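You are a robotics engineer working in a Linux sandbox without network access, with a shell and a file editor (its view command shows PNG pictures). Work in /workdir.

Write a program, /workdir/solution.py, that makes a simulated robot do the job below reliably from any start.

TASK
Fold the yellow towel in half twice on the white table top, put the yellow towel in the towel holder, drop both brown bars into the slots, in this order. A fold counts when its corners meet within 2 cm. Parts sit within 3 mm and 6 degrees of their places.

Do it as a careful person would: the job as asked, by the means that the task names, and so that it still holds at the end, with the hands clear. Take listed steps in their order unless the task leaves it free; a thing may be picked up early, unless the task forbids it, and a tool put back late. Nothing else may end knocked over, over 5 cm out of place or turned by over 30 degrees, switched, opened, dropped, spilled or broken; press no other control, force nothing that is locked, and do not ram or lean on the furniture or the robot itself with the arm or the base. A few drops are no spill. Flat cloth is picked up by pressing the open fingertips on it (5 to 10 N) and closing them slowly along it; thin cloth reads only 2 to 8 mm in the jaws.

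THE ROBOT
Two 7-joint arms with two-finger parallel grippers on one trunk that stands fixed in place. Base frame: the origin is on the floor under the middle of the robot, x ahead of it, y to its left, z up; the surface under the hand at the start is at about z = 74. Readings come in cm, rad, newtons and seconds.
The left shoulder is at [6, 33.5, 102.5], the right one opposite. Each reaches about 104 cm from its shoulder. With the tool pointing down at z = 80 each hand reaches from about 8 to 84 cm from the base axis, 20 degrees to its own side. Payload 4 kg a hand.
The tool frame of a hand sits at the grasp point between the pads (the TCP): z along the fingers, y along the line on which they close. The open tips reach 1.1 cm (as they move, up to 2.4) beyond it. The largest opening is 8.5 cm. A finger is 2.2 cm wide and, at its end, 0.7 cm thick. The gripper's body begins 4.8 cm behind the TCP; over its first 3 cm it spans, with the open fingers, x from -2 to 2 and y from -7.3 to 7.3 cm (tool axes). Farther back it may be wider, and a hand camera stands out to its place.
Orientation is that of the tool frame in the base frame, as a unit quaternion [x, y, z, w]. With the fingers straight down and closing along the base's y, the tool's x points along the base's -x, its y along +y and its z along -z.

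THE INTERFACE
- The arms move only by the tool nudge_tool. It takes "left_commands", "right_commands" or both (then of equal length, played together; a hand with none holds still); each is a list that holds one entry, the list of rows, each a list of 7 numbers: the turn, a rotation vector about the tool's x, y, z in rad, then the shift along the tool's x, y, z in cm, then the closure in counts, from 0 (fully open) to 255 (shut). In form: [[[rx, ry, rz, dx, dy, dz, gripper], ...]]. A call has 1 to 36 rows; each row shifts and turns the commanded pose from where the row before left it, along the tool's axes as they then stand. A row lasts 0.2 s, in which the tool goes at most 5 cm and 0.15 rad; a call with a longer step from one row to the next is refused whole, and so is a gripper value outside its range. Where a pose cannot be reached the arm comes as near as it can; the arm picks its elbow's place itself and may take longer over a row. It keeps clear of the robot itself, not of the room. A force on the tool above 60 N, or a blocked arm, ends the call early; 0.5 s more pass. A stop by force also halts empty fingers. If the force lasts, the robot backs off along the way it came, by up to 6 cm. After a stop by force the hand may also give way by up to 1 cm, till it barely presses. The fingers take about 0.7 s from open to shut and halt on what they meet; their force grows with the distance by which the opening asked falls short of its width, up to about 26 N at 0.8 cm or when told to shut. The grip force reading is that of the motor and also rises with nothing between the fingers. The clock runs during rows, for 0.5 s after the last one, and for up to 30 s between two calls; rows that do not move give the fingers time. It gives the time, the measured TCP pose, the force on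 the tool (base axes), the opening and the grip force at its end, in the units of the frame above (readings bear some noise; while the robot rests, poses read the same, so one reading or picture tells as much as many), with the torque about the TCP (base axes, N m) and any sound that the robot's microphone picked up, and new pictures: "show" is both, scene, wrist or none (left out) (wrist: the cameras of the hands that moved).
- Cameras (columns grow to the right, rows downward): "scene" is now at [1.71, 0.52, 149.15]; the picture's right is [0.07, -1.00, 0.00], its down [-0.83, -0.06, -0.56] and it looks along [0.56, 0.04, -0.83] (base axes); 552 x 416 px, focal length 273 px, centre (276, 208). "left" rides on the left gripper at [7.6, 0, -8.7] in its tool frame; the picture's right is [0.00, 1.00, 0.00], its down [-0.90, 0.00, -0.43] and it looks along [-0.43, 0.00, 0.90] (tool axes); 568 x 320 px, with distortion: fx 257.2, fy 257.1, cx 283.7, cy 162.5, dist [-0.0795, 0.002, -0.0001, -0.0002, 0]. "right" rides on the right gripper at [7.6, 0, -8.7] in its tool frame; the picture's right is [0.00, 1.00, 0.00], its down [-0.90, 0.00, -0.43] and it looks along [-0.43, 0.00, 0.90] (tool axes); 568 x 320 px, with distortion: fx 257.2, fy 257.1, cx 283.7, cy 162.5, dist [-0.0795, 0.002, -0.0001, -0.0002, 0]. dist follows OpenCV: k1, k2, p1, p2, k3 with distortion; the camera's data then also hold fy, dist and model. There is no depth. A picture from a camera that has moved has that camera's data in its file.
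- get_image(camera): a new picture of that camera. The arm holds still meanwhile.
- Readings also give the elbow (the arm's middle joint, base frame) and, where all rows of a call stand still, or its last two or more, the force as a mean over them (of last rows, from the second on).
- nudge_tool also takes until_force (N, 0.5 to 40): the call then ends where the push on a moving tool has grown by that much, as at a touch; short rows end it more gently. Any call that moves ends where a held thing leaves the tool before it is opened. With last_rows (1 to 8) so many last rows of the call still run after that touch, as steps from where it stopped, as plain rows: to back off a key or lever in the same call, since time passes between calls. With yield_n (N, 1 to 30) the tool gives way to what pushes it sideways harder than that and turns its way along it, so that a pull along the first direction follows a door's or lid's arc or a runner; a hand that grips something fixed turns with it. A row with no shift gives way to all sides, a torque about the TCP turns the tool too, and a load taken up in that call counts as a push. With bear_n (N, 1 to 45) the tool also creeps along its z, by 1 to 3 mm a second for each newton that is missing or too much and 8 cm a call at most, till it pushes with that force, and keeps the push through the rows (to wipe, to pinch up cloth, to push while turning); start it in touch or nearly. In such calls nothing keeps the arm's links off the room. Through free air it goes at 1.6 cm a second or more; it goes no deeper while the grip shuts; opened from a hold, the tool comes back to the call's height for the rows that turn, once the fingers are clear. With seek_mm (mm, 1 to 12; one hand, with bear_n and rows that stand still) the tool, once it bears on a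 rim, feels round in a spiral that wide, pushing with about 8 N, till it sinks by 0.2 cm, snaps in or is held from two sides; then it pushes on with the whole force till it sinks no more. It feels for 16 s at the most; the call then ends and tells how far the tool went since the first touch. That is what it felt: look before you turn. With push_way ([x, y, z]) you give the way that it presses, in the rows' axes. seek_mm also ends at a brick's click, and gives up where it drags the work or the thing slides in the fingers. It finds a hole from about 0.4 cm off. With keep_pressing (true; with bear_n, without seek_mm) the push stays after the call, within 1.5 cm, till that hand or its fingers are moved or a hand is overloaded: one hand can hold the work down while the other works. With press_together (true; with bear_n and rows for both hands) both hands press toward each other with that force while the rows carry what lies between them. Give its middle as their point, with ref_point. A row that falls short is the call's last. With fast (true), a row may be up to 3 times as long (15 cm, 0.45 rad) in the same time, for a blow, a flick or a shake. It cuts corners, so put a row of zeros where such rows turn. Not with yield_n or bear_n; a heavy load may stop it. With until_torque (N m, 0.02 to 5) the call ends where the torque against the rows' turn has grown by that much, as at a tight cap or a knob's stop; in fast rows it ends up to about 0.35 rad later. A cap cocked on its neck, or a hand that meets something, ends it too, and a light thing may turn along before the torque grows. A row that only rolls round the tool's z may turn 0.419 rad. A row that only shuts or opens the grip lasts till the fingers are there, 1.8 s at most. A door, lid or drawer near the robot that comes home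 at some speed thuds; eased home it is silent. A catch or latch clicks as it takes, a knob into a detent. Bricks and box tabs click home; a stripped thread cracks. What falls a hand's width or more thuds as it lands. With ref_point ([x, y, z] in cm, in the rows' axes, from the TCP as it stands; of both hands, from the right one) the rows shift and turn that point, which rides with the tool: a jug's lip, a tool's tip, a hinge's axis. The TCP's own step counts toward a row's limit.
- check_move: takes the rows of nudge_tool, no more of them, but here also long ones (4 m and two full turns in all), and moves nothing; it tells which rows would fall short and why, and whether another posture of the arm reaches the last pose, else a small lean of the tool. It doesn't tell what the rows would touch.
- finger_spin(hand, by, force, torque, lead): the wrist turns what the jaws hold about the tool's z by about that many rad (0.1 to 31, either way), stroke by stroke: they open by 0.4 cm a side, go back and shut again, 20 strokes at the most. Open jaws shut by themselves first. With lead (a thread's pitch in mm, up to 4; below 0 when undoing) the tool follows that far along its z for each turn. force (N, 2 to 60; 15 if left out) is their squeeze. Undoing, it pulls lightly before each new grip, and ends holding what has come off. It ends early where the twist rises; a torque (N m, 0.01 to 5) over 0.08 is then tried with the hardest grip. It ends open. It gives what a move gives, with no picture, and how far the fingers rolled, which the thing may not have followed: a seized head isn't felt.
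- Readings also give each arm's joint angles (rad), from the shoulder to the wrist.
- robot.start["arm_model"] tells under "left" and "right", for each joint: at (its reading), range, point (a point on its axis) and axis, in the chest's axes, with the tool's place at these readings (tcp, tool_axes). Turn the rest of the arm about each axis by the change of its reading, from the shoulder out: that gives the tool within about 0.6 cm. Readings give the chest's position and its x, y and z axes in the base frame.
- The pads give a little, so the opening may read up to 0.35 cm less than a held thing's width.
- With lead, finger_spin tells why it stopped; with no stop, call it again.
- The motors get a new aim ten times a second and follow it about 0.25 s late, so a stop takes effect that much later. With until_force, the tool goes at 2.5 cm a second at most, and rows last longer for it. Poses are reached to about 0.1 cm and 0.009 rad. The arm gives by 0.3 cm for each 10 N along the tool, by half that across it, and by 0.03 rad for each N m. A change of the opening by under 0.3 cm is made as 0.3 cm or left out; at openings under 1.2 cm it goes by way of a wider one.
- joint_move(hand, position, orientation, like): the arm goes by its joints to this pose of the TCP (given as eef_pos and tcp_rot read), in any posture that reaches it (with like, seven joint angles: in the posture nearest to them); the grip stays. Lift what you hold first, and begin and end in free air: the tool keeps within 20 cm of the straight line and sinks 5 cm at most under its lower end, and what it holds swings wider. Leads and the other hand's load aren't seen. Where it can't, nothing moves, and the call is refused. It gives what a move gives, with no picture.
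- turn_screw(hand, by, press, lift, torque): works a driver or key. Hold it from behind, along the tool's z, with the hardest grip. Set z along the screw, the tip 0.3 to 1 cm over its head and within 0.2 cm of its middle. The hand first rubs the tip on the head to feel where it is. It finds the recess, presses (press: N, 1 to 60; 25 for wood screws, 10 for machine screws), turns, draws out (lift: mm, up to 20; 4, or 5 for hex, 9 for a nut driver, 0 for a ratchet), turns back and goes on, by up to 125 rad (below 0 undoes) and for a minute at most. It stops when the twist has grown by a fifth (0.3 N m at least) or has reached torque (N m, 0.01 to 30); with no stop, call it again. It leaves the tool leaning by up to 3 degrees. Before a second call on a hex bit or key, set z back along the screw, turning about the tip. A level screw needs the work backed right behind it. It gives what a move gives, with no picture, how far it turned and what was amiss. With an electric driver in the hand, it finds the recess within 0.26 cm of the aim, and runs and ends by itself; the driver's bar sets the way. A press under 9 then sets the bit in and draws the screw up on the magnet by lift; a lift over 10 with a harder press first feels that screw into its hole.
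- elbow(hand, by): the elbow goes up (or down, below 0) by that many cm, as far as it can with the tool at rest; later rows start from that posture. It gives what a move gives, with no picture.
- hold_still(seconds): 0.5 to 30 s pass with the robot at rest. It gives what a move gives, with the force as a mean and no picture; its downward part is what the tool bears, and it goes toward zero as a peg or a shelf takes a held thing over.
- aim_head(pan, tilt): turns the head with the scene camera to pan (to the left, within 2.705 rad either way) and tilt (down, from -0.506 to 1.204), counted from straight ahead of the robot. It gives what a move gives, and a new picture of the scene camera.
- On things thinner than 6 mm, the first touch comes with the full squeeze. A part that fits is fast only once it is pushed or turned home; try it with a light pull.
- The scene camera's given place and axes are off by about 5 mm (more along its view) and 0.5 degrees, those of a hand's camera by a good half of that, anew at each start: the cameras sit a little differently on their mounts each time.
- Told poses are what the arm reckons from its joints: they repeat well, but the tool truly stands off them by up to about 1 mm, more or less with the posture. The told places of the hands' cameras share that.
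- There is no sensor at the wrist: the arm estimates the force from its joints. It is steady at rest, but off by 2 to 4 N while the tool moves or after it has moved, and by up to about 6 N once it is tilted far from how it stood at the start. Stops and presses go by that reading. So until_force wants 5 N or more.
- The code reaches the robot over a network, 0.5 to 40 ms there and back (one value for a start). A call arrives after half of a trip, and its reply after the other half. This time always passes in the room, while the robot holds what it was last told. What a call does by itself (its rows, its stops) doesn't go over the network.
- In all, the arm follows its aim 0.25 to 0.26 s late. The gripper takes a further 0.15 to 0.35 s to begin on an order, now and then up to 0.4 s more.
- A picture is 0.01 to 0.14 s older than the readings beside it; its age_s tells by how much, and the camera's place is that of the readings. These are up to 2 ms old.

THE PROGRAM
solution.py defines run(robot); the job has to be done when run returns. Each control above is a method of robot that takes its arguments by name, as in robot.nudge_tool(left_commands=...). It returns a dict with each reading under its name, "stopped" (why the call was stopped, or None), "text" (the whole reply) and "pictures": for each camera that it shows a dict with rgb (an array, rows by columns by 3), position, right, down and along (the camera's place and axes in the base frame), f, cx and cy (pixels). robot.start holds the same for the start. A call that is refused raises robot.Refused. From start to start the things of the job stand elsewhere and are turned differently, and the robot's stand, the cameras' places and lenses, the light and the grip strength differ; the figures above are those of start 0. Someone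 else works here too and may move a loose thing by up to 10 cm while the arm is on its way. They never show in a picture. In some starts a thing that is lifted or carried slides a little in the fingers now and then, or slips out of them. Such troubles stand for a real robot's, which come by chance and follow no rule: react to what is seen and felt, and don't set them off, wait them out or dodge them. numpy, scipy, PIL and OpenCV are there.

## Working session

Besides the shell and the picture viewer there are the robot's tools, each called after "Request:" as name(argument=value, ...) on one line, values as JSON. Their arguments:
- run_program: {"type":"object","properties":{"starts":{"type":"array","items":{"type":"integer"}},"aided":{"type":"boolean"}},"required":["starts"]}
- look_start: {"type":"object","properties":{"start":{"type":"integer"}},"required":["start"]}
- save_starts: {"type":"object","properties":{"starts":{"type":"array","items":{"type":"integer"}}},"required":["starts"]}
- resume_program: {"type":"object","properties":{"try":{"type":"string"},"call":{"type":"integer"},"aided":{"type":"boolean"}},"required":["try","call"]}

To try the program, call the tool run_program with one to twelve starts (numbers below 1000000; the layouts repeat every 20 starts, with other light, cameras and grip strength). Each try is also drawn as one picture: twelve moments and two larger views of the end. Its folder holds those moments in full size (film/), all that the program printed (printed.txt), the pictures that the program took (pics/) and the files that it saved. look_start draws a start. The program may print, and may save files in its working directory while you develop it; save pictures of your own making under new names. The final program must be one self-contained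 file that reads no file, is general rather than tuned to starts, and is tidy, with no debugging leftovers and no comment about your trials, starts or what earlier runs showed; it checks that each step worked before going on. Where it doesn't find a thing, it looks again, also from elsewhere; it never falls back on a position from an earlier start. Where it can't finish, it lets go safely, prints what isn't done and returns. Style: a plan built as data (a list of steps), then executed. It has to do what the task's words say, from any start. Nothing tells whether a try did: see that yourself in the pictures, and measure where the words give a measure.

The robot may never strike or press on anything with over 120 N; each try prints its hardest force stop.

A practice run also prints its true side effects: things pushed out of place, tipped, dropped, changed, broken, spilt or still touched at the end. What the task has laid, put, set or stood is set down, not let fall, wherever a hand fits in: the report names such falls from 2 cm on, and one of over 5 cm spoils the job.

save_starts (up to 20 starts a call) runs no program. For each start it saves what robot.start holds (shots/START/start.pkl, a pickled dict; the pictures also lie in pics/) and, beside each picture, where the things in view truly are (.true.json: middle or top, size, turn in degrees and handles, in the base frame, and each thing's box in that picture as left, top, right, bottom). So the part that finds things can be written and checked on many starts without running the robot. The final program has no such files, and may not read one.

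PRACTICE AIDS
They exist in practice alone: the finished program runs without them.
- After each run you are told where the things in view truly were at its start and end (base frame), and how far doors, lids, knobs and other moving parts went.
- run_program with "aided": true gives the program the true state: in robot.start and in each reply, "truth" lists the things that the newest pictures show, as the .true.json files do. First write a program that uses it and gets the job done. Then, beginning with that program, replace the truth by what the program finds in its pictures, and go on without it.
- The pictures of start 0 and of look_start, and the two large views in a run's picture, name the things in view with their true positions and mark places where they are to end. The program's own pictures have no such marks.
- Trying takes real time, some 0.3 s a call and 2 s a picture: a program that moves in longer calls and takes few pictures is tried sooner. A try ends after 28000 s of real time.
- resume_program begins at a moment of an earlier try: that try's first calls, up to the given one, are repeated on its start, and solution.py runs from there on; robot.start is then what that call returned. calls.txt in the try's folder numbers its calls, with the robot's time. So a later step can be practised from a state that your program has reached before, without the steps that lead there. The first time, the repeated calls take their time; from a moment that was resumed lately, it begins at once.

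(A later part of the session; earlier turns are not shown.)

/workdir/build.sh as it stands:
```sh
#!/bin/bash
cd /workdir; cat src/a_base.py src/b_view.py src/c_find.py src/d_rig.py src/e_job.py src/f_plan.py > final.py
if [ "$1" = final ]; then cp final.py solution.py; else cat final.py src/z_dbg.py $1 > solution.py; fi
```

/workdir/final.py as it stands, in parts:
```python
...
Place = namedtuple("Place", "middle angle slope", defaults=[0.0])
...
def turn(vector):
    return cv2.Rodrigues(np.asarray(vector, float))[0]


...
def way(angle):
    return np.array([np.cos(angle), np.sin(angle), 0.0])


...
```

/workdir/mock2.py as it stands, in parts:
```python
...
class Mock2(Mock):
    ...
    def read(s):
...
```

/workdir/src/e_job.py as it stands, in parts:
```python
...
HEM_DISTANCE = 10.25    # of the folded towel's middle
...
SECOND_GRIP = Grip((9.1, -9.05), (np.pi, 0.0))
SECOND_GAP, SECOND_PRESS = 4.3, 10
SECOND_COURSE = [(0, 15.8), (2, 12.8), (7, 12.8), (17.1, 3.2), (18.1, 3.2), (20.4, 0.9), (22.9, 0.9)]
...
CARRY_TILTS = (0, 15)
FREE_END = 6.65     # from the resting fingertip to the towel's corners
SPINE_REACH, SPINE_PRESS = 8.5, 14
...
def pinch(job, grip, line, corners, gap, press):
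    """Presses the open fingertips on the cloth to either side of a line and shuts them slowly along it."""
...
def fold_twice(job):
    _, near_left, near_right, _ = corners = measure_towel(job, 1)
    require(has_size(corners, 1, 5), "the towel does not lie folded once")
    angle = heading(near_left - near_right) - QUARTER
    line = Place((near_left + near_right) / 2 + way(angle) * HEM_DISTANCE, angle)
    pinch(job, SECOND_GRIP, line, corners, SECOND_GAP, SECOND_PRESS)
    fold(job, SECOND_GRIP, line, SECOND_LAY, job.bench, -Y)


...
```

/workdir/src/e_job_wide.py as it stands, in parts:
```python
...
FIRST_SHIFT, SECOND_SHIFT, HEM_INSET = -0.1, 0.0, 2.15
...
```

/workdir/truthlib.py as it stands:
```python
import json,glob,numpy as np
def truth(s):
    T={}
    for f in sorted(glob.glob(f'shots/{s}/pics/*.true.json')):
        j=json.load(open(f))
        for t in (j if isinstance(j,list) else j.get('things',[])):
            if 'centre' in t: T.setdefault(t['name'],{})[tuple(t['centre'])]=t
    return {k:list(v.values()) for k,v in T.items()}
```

```bash
cd /workdir && cat t36.py; python3 t36.py 071 083 090 | cut -c1-170
```

```text
# T pinch versus outcome
import sys,glob,re,pickle,numpy as np
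from t14 import tw,tip
def f(v): return '['+' '.join('%4.1f'%x for x in v)+']'
rows=[]
for d in sorted(glob.glob('runs/*_start*')):
    if d[5:8] not in sys.argv[1:]: continue
    try: H=pickle.load(open(d+'/hist.pkl','rb'))
    except: continue
    T=[i for i,h in enumerate(H) if h['tag'].startswith('put')]; B=[i for i in T if H[i]['kw'].get('bear_n')]
    if not B: continue
    x=[x for x in H[:B[0]] if x['pic'] and tw(x['r']) is not None][-1]; c=tw(x['r']); o=np.array([t for t in x['r']['truth'] if t['name']=='yellow towel'][0]['corners'])
    def rest(r,k):
        p,M=tip(r,k); j=M[:,1]*np.sign(M[1,1]); return p+j*r[k+'_finger_gap']/2
    a=rest(H[B[0]]['r'],'right'); e=rest(H[B[-1]]['r'],'right')
    S=[(tw(H[i]['r']),H[i-1]['r']) for i in T if i>B[-1] and H[i]['pic'] and tw(H[i]['r']) is not None]; hang=[(k,r) for k,r in S if k[:,2].min()>80]
    if not hang: continue
    k,r=hang[0]; end=S[-1][0]; M=np.linalg.norm(end[:,None]-end[None],axis=2).max(); ix=[0,3,2,1]
    rows.append((c[0,1]-a[1],'%s L %s spine %.2f in %.1f drift %5.2f moved %s hang %s g %.2f end %s M %.1f'%(d[5:].replace('start','').ljust(8),f(c[ix,1]-a[1]),a[1]-o[:,1].min(),a[0]-c[0,0],e[1]-a[1],f((S[0][0]-c)[ix,1]),f(tip(r,'right')[0][2]-k[ix,2]),r['right_finger_gap'],f((end-end[0])[[3,2,1],1]),M)))
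for r in sorted(rows): print(r[1])
090_177  L [ 6.2  6.1  5.8  5.1] spine 8.43 in 1.6 drift -0.61 moved [-0.8 -0.9 -1.0 -1.0] hang [ 6.2  6.7  6.7  6.1] g 0.71 end [ 0.1  0.0 -1.2] M 1.5
090_162  L [ 6.2  6.3  6.2  5.6] spine 8.66 in 1.8 drift -0.15 moved [ 0.0  0.1  0.0  0.0] hang [ 6.9  7.1  7.3  7.5] g 0.99 end [ 0.0 -0.2 -0.3] M 0.9
090_178  L [ 6.3  6.2  6.3  5.4] spine 8.10 in 1.5 drift -0.37 moved [ 0.4  0.5  0.4  0.5] hang [ 6.9  7.1  7.2  7.6] g 0.65 end [-0.2 -0.3 -0.4] M 0.7
090_176  L [ 6.3  6.1  6.1  5.5] spine 8.25 in 1.6 drift -0.30 moved [-0.2 -0.2 -0.2 -0.2] hang [ 6.8  6.9  7.2  7.1] g 0.76 end [-0.2 -0.2 -0.5] M 0.6
090_174  L [ 6.4  6.2  6.2  5.5] spine 8.15 in 1.7 drift -0.31 moved [ 0.1 -0.1 -0.1 -0.1] hang [ 6.9  6.9  7.1  7.3] g 0.65 end [-0.2 -0.3 -0.2] M 1.0
071_98   L [ 6.4  6.8  6.5  6.0] spine 8.34 in 2.5 drift -0.08 moved [ 0.2  0.1  0.1  0.1] hang [ 7.2  7.5  7.5  8.1] g 1.04 end [ 0.0 -0.2 -0.1] M 0.7
090_168  L [ 6.4  6.2  6.1  5.5] spine 8.23 in 1.4 drift -0.35 moved [ 0.2  0.4  0.6  0.5] hang [ 6.9  6.9  7.1  7.5] g 0.65 end [ 0.0 -0.2 -0.4] M 1.4
090_166  L [ 6.4  6.2  6.3  5.6] spine 8.53 in 1.5 drift -0.27 moved [ 0.3  0.4  0.2  0.3] hang [ 6.8  7.0  7.2  7.5] g 0.69 end [-0.2 -0.3 -0.4] M 1.8
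090_169  L [ 6.4  6.2  6.2  5.5] spine 8.20 in 1.4 drift -0.21 moved [-0.1 -0.4 -0.4 -0.5] hang [ 6.6  6.9  7.0  7.0] g 0.68 end [-0.1 -0.2 -0.4] M 0.7
071_101  L [ 6.4  6.2  6.0  5.6] spine 8.50 in 1.3 drift -0.45 moved [ 0.2  0.3  0.2  0.2] hang [ 7.3  7.3  7.4  7.7] g 0.72 end [-0.1 -0.1 -0.2] M 0.6
071_95   L [ 6.4  6.2  6.0  5.4] spine 8.28 in 1.5 drift -0.39 moved [ 0.2  0.4  0.5  0.5] hang [ 7.3  7.3  7.4  7.7] g 0.65 end [-0.2 -0.3 -0.4] M 0.6
090_160  L [ 6.4  6.2  6.2  5.5] spine 8.38 in 1.6 drift -0.38 moved [ 0.3  0.5  0.7  0.7] hang [ 6.6  6.8  7.0  7.6] g 0.65 end [-0.1 -0.3 -0.3] M 0.8
083_147  L [ 6.4  6.1  6.0  5.4] spine 8.26 in 1.4 drift -0.40 moved [ 0.0  0.2  0.2  0.1] hang [ 6.8  6.9  7.1  7.4] g 0.64 end [-0.2 -0.3 -0.4] M 0.7
090_173  L [ 6.4  6.2  6.1  5.5] spine 8.15 in 1.5 drift -0.36 moved [ 0.1  0.3  0.4  0.4] hang [ 6.9  7.1  7.2  7.6] g 0.64 end [-0.1 -0.3 -0.1] M 0.9
071_96   L [ 6.5  6.6  6.3  5.2] spine 8.24 in 1.5 drift -0.52 moved [-0.5 -0.4 -0.6 -0.5] hang [ 7.1  8.9  8.9  9.0] g 0.56 end [ 1.5  1.3  0.7] M 1.9
083_145  L [ 6.5  6.8  6.4  6.1] spine 8.33 in 2.1 drift -0.36 moved [-0.1  0.1 -0.1 -0.1] hang [ 7.1  8.7  8.8  8.3] g 0.76 end [ 0.5  1.5  0.5] M 2.3
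090_170  L [ 6.5  6.3  6.1  5.4] spine 8.13 in 1.6 drift -0.50 moved [ 0.0  0.2  0.3  0.4] hang [ 6.8  7.0  7.1  7.5] g 0.65 end [-0.1 -0.4 -0.2] M 0.8
071_97   L [ 6.5  6.4  6.1  5.4] spine 8.22 in 1.5 drift -0.31 moved [ 0.1  0.2  0.3  0.3] hang [ 7.2  7.4  7.4  7.5] g 0.68 end [-0.2 -0.2 -0.5] M 0.7
071_99   L [ 6.5  6.3  6.1  5.4] spine 8.32 in 1.8 drift -0.38 moved [ 0.0  0.3  0.3  0.3] hang [ 7.2  7.4  7.4  7.6] g 0.86 end [ 0.0 -0.2 -1.8] M 2.6
071_103  L [ 6.5  6.3  6.2  5.2] spine 8.00 in 1.5 drift -0.41 moved [-0.1 -0.4 -0.4 -0.5] hang [ 7.2  7.3  7.3  7.4] g 0.72 end [ 0.0  0.0 -0.4] M 0.6
071_100  L [ 6.5  6.4  6.0  5.3] spine 7.97 in 1.2 drift -0.40 moved [-0.2 -0.5 -0.5 -0.4] hang [ 7.3  7.2  7.1  7.2] g 0.72 end [-0.1 -0.3 -0.5] M 0.8
071_92   L [ 6.5  6.3  6.3  5.3] spine 8.07 in 1.5 drift -0.39 moved [-0.1 -0.2 -0.3 -0.2] hang [ 7.2  7.3  7.3  7.2] g 0.72 end [ 0.0  0.0 -0.5] M 0.9
083_143  L [ 6.5  6.3  6.3  5.4] spine 7.97 in 1.4 drift -0.39 moved [-0.1  0.1  0.1  0.2] hang [ 6.9  7.0  7.2  7.5] g 0.68 end [-0.1 -0.3 -0.1] M 0.9
083_159  L [ 6.5  6.3  6.4  5.7] spine 8.16 in 1.1 drift -0.35 moved [ 0.1  0.2  0.2  0.1] hang [ 6.7  6.9  7.1  7.3] g 0.64 end [ 0.0 -0.2 -0.2] M 1.1
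083_152  L [ 6.5  6.3  6.2  5.8] spine 7.95 in 1.2 drift -0.20 moved [ 0.2  0.3  0.3  0.3] hang [ 6.9  6.9  7.1  7.5] g 0.64 end [-0.2 -0.3 -0.4] M 0.7
071_102  L [ 6.6  6.4  6.2  5.6] spine 8.12 in 1.9 drift -0.48 moved [-0.1  0.1  0.4  0.4] hang [ 7.1  7.0  7.2  7.5] g 0.65 end [-0.1 -0.1 -0.3] M 0.6
083_141  L [ 6.6  6.3  6.4  5.6] spine 8.20 in 1.7 drift -0.35 moved [-0.3 -0.2 -0.2 -0.2] hang [ 6.7  6.8  7.0  7.4] g 0.75 end [-0.2 -0.4 -0.5] M 0.7
083_144  L [ 6.6  6.4  6.2  5.8] spine 8.09 in 1.4 drift -0.38 moved [ 0.1  0.3  0.3  0.3] hang [ 6.9  7.0  7.2  7.7] g 0.64 end [-0.1 -0.3 -0.1] M 0.7
083_151  L [ 6.7  6.4  6.4  6.0] spine 7.85 in 1.4 drift -0.42 moved [-0.1  0.1  0.1  0.1] hang [ 6.9  7.2  7.3  7.7] g 0.63 end [ 0.0 -0.2 -0.1] M 0.8
071_93   L [ 6.7  6.5  6.3  5.4] spine 7.93 in 1.4 drift -0.37 moved [-0.2 -0.4 -0.4 -0.3] hang [ 7.4  7.3  7.3  7.2] g 0.67 end [-0.2 -0.3 -0.6] M 0.8
071_94   L [ 6.7  6.5  6.4  5.6] spine 7.98 in 1.7 drift -0.35 moved [-0.1  0.1  0.2  0.3] hang [ 7.2  7.3  7.4  7.6] g 0.67 end [ 0.0 -0.1 -0.3] M 0.7
```

```bash
cd /workdir && python3 - <<'E'
s=open('src/e_job.py').read()
s=s.replace("SECOND_GAP, SECOND_PRESS = 4.3, 10","SECOND_GAP, SECOND_PRESS, SECOND_SHIFT = 4.3, 10, -0.12")
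s=s.replace("    line = Place((near_left + near_right) / 2 + way(angle) * HEM_DISTANCE, angle)\n    pinch(job, SECOND_GRIP","    line = Place((near_left + near_right) / 2 + turn(Z * angle) @ [HEM_DISTANCE, SECOND_SHIFT, 0], angle)\n    pinch(job, SECOND_GRIP")
s=s.replace("FREE_END = 6.65     #","FREE_END = 6.7      #")
open('src/e_job.py','w').write(s)
E
sed -n '/^def fold_twice/,/^def stowed/p' src/e_job.py; cat src/b_view.py src/c_find.py
```

```text
def fold_twice(job):
    _, near_left, near_right, _ = corners = measure_towel(job, 1)
    require(has_size(corners, 1, 5), "the towel does not lie folded once")
    angle = heading(near_left - near_right) - QUARTER
    line = Place((near_left + near_right) / 2 + turn(Z * angle) @ [HEM_DISTANCE, SECOND_SHIFT, 0], angle)
    pinch(job, SECOND_GRIP, line, corners, SECOND_GAP, SECOND_PRESS)
    fold(job, SECOND_GRIP, line, SECOND_LAY, job.bench, -Y)


def stowed(job):

# ---------------------------------------------------------------- pictures

MOUNT_PLAY = np.array([0.005] * 3 + [0.3] * 3)


class View:
    """A picture and its camera. `mount` corrects the camera's pose: a turn and a shift in its own axes."""

    def __init__(self, picture, mount=np.zeros(6)):
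        self.picture, self.mount = picture, mount
        axes = np.column_stack([picture[k] for k in ("right", "down", "along")])
        self.axes = axes @ turn(mount[:3])
        self.eye = np.array(picture["position"]) + axes @ mount[3:]
        self.focal = np.array([picture["f"], picture.get("fy", picture["f"])])
        self.centre = np.array([picture["cx"], picture["cy"]])
        self.dist = np.array(picture.get("dist", np.zeros(5)), float)

    def remounted(self, mount):
        view = View(self.picture, mount)
        view.balanced = self.balanced
        return view

    def bend(self, flat):
        r2 = np.minimum((flat ** 2).sum(-1, keepdims=True), 3.0)
        return 1 + self.dist[0] * r2 + self.dist[1] * r2 ** 2

    def pixels(self, points):
        local = (points - self.eye) @ self.axes
        flat = local[..., :2] / np.maximum(local[..., 2:], 1e-3)
        return flat * self.bend(flat) * self.focal + self.centre

    def on_plane(self, pixels, z):
        flat = bent = (pixels - self.centre) / self.focal
        for _ in range(12):
            flat = bent / self.bend(flat)
        rays = flat @ self.axes[:, :2].T + self.axes[:, 2]
        return self.eye + rays * ((z - self.eye[2]) / rays[..., 2])[..., None]

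    @cached_property
    def balanced(self):
        """The picture in units of the table's white, with NaN on the black fingers."""
        rgb = np.asarray(self.picture["rgb"], np.float32) + 4
        soft = cv2.blur(rgb, (7, 7))
        red, yellow, light = hues(soft)
        grey = (abs(red) < 0.15) & (abs(red + yellow) < 0.22) & (soft.max(-1) < 250)
        grey &= light > np.percentile(light, 75) - 0.6
        white = np.median(soft[grey], 0) if grey.sum() > 200 else np.full(3, np.percentile(soft, 90))
        red, _, light = hues(soft / white)
        black = cv2.morphologyEx(np.uint8((light < -1.2) & (red < 0.1)), cv2.MORPH_OPEN, disc(3))
        return np.where(cv2.dilate(black, disc(9))[..., None], np.nan, rgb / white).astype(np.float32)

    def colours(self, points):
        uv = self.pixels(points).astype(np.float32)
        return cv2.remap(self.balanced, uv[..., 0], uv[..., 1], cv2.INTER_LINEAR, borderValue=(np.nan,) * 3)


def hues(rgb):
    """Redness, yellowness and lightness; the first two hardly change in a shadow."""
    r, g, b = np.moveaxis(np.log(rgb), -1, 0)
    return r - g, g - b, g


def disc(radius):
    return cv2.getStructuringElement(cv2.MORPH_ELLIPSE, (2 * int(radius) + 1,) * 2)


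def grid(middle, half, step):
    ticks = np.arange(-half, half, step)
    return middle + ticks[:, None, None] * X + ticks[None, :, None] * Y


def cloth_mask(rgb, step):
    """The towel's yellow checks, with the pale stripes between them filled in."""
    red, yellow, _ = hues(rgb)
    checks = cv2.morphologyEx(np.uint8((yellow > 0.55) & (yellow > 2 * red)), cv2.MORPH_OPEN, disc(0.25 / step))
    return cv2.morphologyEx(checks, cv2.MORPH_CLOSE, np.ones((int(2.4 / step) | 1,) * 2, np.uint8))


# ---------------------------------------------------------------- finding the towel

def cloth_patch(view, near, radius):
    """The points of the largest patch of yellow cloth, or None."""
    step = 0.3
    points = grid(near, radius, step)
    count, labels, stats, _ = cv2.connectedComponentsWithStats(cloth_mask(view.colours(points), step))
    if count < 2 or stats[1:, cv2.CC_STAT_AREA].max() * step ** 2 < 100:
        return None
    return points[labels == 1 + stats[1:, cv2.CC_STAT_AREA].argmax()]


def spot_towel(view):
    """The towel's rough middle, or None."""
    patch = cloth_patch(view, at((60, 0), TABLE), 60)
    return None if patch is None else patch.mean(0)


def hem_points(view, patch, normal):
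    """Where the cloth gives way to the table along one side of a patch."""
    step, along = 0.04, np.cross(Z, normal)
    stations = np.arange((patch @ along).min() + 1, (patch @ along).max() - 1, 0.15)
    across = (patch @ normal).max() + np.arange(-5, 2.4, step)
    points = at((0, 0), patch[0, 2]) + stations[:, None, None] * along + across[:, None] * normal
    _, yellow, light = hues(gaussian_filter(view.colours(points), (1.5, 3, 0), truncate=2))
    drop = -np.gradient(yellow, step, axis=1)
    peaks = (drop > 0.17) & (drop == maximum_filter1d(np.nan_to_num(drop), 13)) & (yellow > 0.08)
    peaks[:, -15:] = False
    rows, outermost = np.arange(len(stations)), len(across) - 16 - peaks[:, -16::-1].argmax(1)
    beyond = rows, outermost + 14
    on_table = (yellow[beyond] < 0.2) & (light[beyond] > np.nanmedian(light) - 0.45)
    return points[rows, outermost][peaks.any(1) & on_table]


def towel_corners(view, near, z):
    """The corners of the towel's outline (far left, near left, near right, far right), or None."""
    patch = cloth_patch(view, at(near, z), 38)
    if patch is None:
        return None
    angle = (np.radians(cv2.minAreaRect(np.float32(patch[:, :2]))[2]) + np.pi / 4) % QUARTER - np.pi / 4
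    lines = []
    for side in range(4):
        hem = hem_points(view, patch, way(angle + side * QUARTER))
        if len(hem) < 25:
            return None
        dx, dy, x, y = cv2.fitLine(np.float32(hem[:, :2]), cv2.DIST_L1, 0, 0.001, 0.001).ravel()
        lines.append([dy, -dx, dx * y - dy * x])
    corners = np.cross(lines, np.roll(lines, -1, 0))
    return np.array([at(c[:2] / c[2], TABLE) for c in corners])


def side_lengths(corners):
    """Lengths of the left, near, right and far sides."""
    return np.linalg.norm(corners - np.roll(corners, -1, 0), axis=1)


def cloth_areas(view, corners, margin):
    """The areas of yellow cloth that show within and beyond an outline, widened by a margin."""
    step = 0.3
    points = grid(corners.mean(0), 34, step)
    inward = np.cross(Z, np.roll(corners, -1, 0) - corners) / side_lengths(corners)[:, None]
    within = ((points[..., None, :] - corners) * inward).sum(-1).min(-1) > -margin
    cloth = cloth_mask(view.colours(points), step)
    return cloth[within].sum() * step ** 2, cloth[~within].sum() * step ** 2


# ---------------------------------------------------------------- finding the holder

Wall = namedtuple("Wall", "normal distance spans")

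WALLS = ([Wall(s * X, HOLDER_SIZE[0] / 2, [(-11.3, 11.3)]) for s in (1, -1)]
         + [Wall(s * Y, HOLDER_SIZE[1] / 2, [(-14.8, -9.5), (-2.0, 2.0), (9.5, 14.8)]) for s in (1, -1)])


def best_box(mask, points, size, margin, angles):
    """The score and the place of the box that best covers a mask and has a clear margin round it."""
    step = points[1, 0, 0] - points[0, 0, 0]
    reach = int((np.hypot(*size) / 2 + margin) / step) + 1
    u, v = np.mgrid[-reach:reach + 1, -reach:reach + 1] * step
    best = (-np.inf, None)
    for angle in angles:
        c, s, _ = way(angle)
        out = np.maximum(abs(u * c + v * s) - size[0] / 2, abs(v * c - u * s) - size[1] / 2)
        inside, ring = out <= 0, (out > 0) & (out <= margin)
        score = cv2.filter2D(mask, -1, inside / inside.sum() - ring / ring.sum(), borderType=cv2.BORDER_CONSTANT)
        if score.max() > best[0]:
            best = (score.max(), Place(at(points[np.unravel_index(score.argmax(), score.shape)], TABLE), angle))
    return best


def spot_holder(view, near, radius):
    """The holder's rough place, or None."""
    step = 0.5
    points = grid(at(near, HOLDER_RIM - 1), radius + 20, step)
    rgb = view.colours(points)
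    red, yellow, _ = hues(rgb)
    wood = (yellow > 0.16) & (red > 0.04) & (red < yellow)
    mask = np.float32(np.select([np.isnan(red), cloth_mask(rgb, step) > 0], [0.4, 0.5], wood))
    score, place = best_box(mask, points, HOLDER_SIZE, 2.0, np.radians(np.arange(-45, 46, 3)))
    return place if score > 0.3 else None


def wall_marks(view, place, reach):
    """Where wood gives way to table near the holder's outline: rows of (column, row, z, wall).

    Each stretch of the outline that is in view gives a mark, be it on a true edge or not.
    """
    across = np.arange(-reach - 0.3, reach + 0.3, 0.02)
    marks = []
    for index, wall in enumerate(WALLS):
        normal = turn(Z * place.angle) @ wall.normal
        foot = place.middle + normal * wall.distance
        level = foot if (view.eye - foot) @ normal > 0 else at(foot, HOLDER_RIM)
        along = np.concatenate([np.linspace(a, b, int((b - a) / 0.3)) for a, b in wall.spans])
        edge = level + np.outer(along, np.cross(Z, normal))
        rgb = view.colours(edge[:, None] + across[:, None] * normal)
        warmth = rgb[..., 0] - rgb[..., 2]
        drop = np.nan_to_num(-gaussian_filter1d(warmth, 5, axis=1, order=1)[:, 15:-15])
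        clear = np.isfinite(warmth).all(1) & (hues(rgb)[1] < 0.6).all(1) & (bar_mask(rgb).mean(1) < 0.4)
        pixels = view.pixels(edge + np.outer(across[15 + drop.argmax(1)], normal))[clear]
        marks.append(np.column_stack([pixels, np.tile([level[2], index], (len(pixels), 1))]))
    return np.vstack(marks)


def fit_holder(views, guess, calibrate=False):
    """Slides and turns the holder till its outline lies on the edges in the views of one camera.

    With `calibrate` the camera's mount is fitted too. Returns the place (None if it does not fit) and the mount.
    """
    normals = np.array([wall.normal for wall in WALLS])
    distances = np.array([wall.distance for wall in WALLS])

    def unpack(p):
        return Place(at(p, TABLE), p[2]), (p[3:] if calibrate else views[0].mount)

    def gaps(p):
        place, mount = unpack(p)
        points = np.vstack([v.remounted(mount).on_plane(m[:, :2], m[:, 2]) for v, m in zip(views, marks)])
        return ((points - place.middle) @ turn(Z * place.angle) * normals[walls]).sum(1) - distances[walls]

    prior = fitted = np.r_[guess.middle[:2], guess.angle, np.zeros(6 if calibrate else 0)]
    play = np.r_[3, 3, 0.3, MOUNT_PLAY][:len(prior)]
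    for reach in (1.4, 0.6, 0.6):
        place, mount = unpack(fitted)
        marks = [wall_marks(v.remounted(mount), place, reach) for v in views]
        walls = np.concatenate([m[:, 3] for m in marks]).astype(int)
        for loss, scale in (("soft_l1", reach / 4), ("cauchy", reach / 8)):
            fitted = least_squares(lambda p: np.r_[gaps(p), 0.05 * (p - prior) / play], fitted,
                                   x_scale=play, loss=loss, f_scale=scale).x
    place, mount = unpack(fitted)
    agree = abs(gaps(fitted)) < (0.15 if mount.any() else 0.8)
    sound = all(agree[pair].sum() >= max(12, 0.7 * pair.sum()) for pair in (walls < 2, walls >= 2))
    return (place if sound else None), mount


def measure_holder(view, was):
    """The holder's exact place at or near where it was, or None."""
    place = fit_holder([view], was)[0] if view.mount.any() else None
    if place is None and (guess := spot_holder(view, was.middle, 14)):
        place, _ = fit_holder([view], guess)
    return place


# ---------------------------------------------------------------- finding the bars

SILHOUETTE_HEIGHT = 0.78 * BAR_HEIGHT       # the lit top shows better than the shaded sides


def bar_mask(rgb):
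    red, yellow, light = hues(rgb)
    return (red > 0.1) & (red < 0.35) & (red > 0.9 * yellow) & (light < -0.55)


def spot_bars(view, near, radius):
    """The rough places of the bars that lie about at the height of `near`, the clearest first."""
    step = 0.4
    points = grid(near + Z * BAR_HEIGHT / 2, radius + 14, step)
    rgb = view.colours(points)
    red, yellow, _ = hues(rgb)
    floor = cv2.morphologyEx(np.uint8((red > 0.25) & (red > 1.5 * yellow)), cv2.MORPH_OPEN, disc(3 / step))
    mask = np.float32(np.select([np.isnan(red), floor > 0], [0.3, 0.0], bar_mask(rgb)))
    places, angles = [], np.radians(np.arange(-90, 90, 3))
    for _ in range(2):
        score, place = best_box(mask, points, (BAR_LENGTH - 0.7, BAR_WIDTH + 0.6), 1.6, angles)
        if score < 0.4:
            break
        places.append(Place(at(place.middle, near[2]), place.angle))
        local = abs((points - place.middle) @ turn(Z * place.angle))
        mask[(local[..., 0] < BAR_LENGTH / 2 + 4) & (local[..., 1] < 2)] = 0
    return places


def bar_shadow(view, near):
    """The silhouette of the bar nearest to a point, cast on a level plane: its two ends, the one nearer to the
    camera first, and its width at that end."""
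    step = 0.06
    guess = min(spot_bars(view, near, 12), key=lambda g: apart(g.middle, near), default=None)
    require(guess, "the bar is not where it was seen")
    middle, along = guess.middle + Z * BAR_HEIGHT / 2, way(guess.angle)
    points = grid(middle, 18, step)
    points = points[cv2.morphologyEx(np.uint8(bar_mask(view.colours(points))), cv2.MORPH_OPEN, disc(0.2 / step)) > 0]
    for band in (2.2, 1.7, 1.7):
        own = points[abs((points - middle) @ np.cross(Z, along)) < band]
        require(len(own) * step ** 2 > 10, "the bar is hidden")
        middle, along = own.mean(0), np.linalg.eigh(np.cov(own.T))[1][:, -1]
    along *= np.sign((view.eye - middle) @ along)
    runs = (own - middle) @ along
    first, last = np.percentile(runs, [99.9, 0.1])
    return middle + np.outer([first, last], along), (abs(runs - first + 0.65) < 0.3).sum() * step ** 2 / 0.6


def measure_bar(above, beside, near):
    """A bar's place in space, from a view along it and one from its side, and whether it lies on its side."""
    (ends, tenon_width), (line, _) = bar_shadow(above, near), bar_shadow(beside, near)
    normal = np.cross(*(line - beside.eye))
    rays = ends - above.eye
    scales = (beside.eye - above.eye) @ normal / (rays @ normal)
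    near_end, far_end = above.eye + rays * scales[:, None]
    along = unit(far_end - near_end)
    middle = near_end + along * BAR_LENGTH / 2 - Z * SILHOUETTE_HEIGHT
    return Place(middle, heading(along), np.arcsin(along[2])), tenon_width * scales[0] > 1.4
```

```bash
cd /workdir && ./build.sh final && awk 'length>120{print FILENAME": "FNR}' solution.py; python3 -m pyflakes solution.py 2>&1 | head; wc -l solution.py; timeout 500 python3 mock2.py 0 7 2 2>&1 | tail -5; cp solution.py final_v2.py
```

```text
python3.13: No module named pyflakes
1103 solution.py
0 [59.  35.5] t 278 calls 207 [[6.03, -0.01, 2.39], [-5.99, -0.01, 2.39]] fold_twice[c11 ey0 l4:0.3 t25] stow_towel[c12 ey3 l6:0.4 t43]
Done.
7 [54.  25.5] t 278 calls 207 [[6.01, -0.0, 2.39], [-6.0, -0.02, 2.39]]
Done.
2 [39.  35.5] t 279 calls 207 [[6.0, -0.0, 2.39], [-6.0, -0.04, 2.39]] slot_bar[c21 ey-0 l4:0.1 t7]
```

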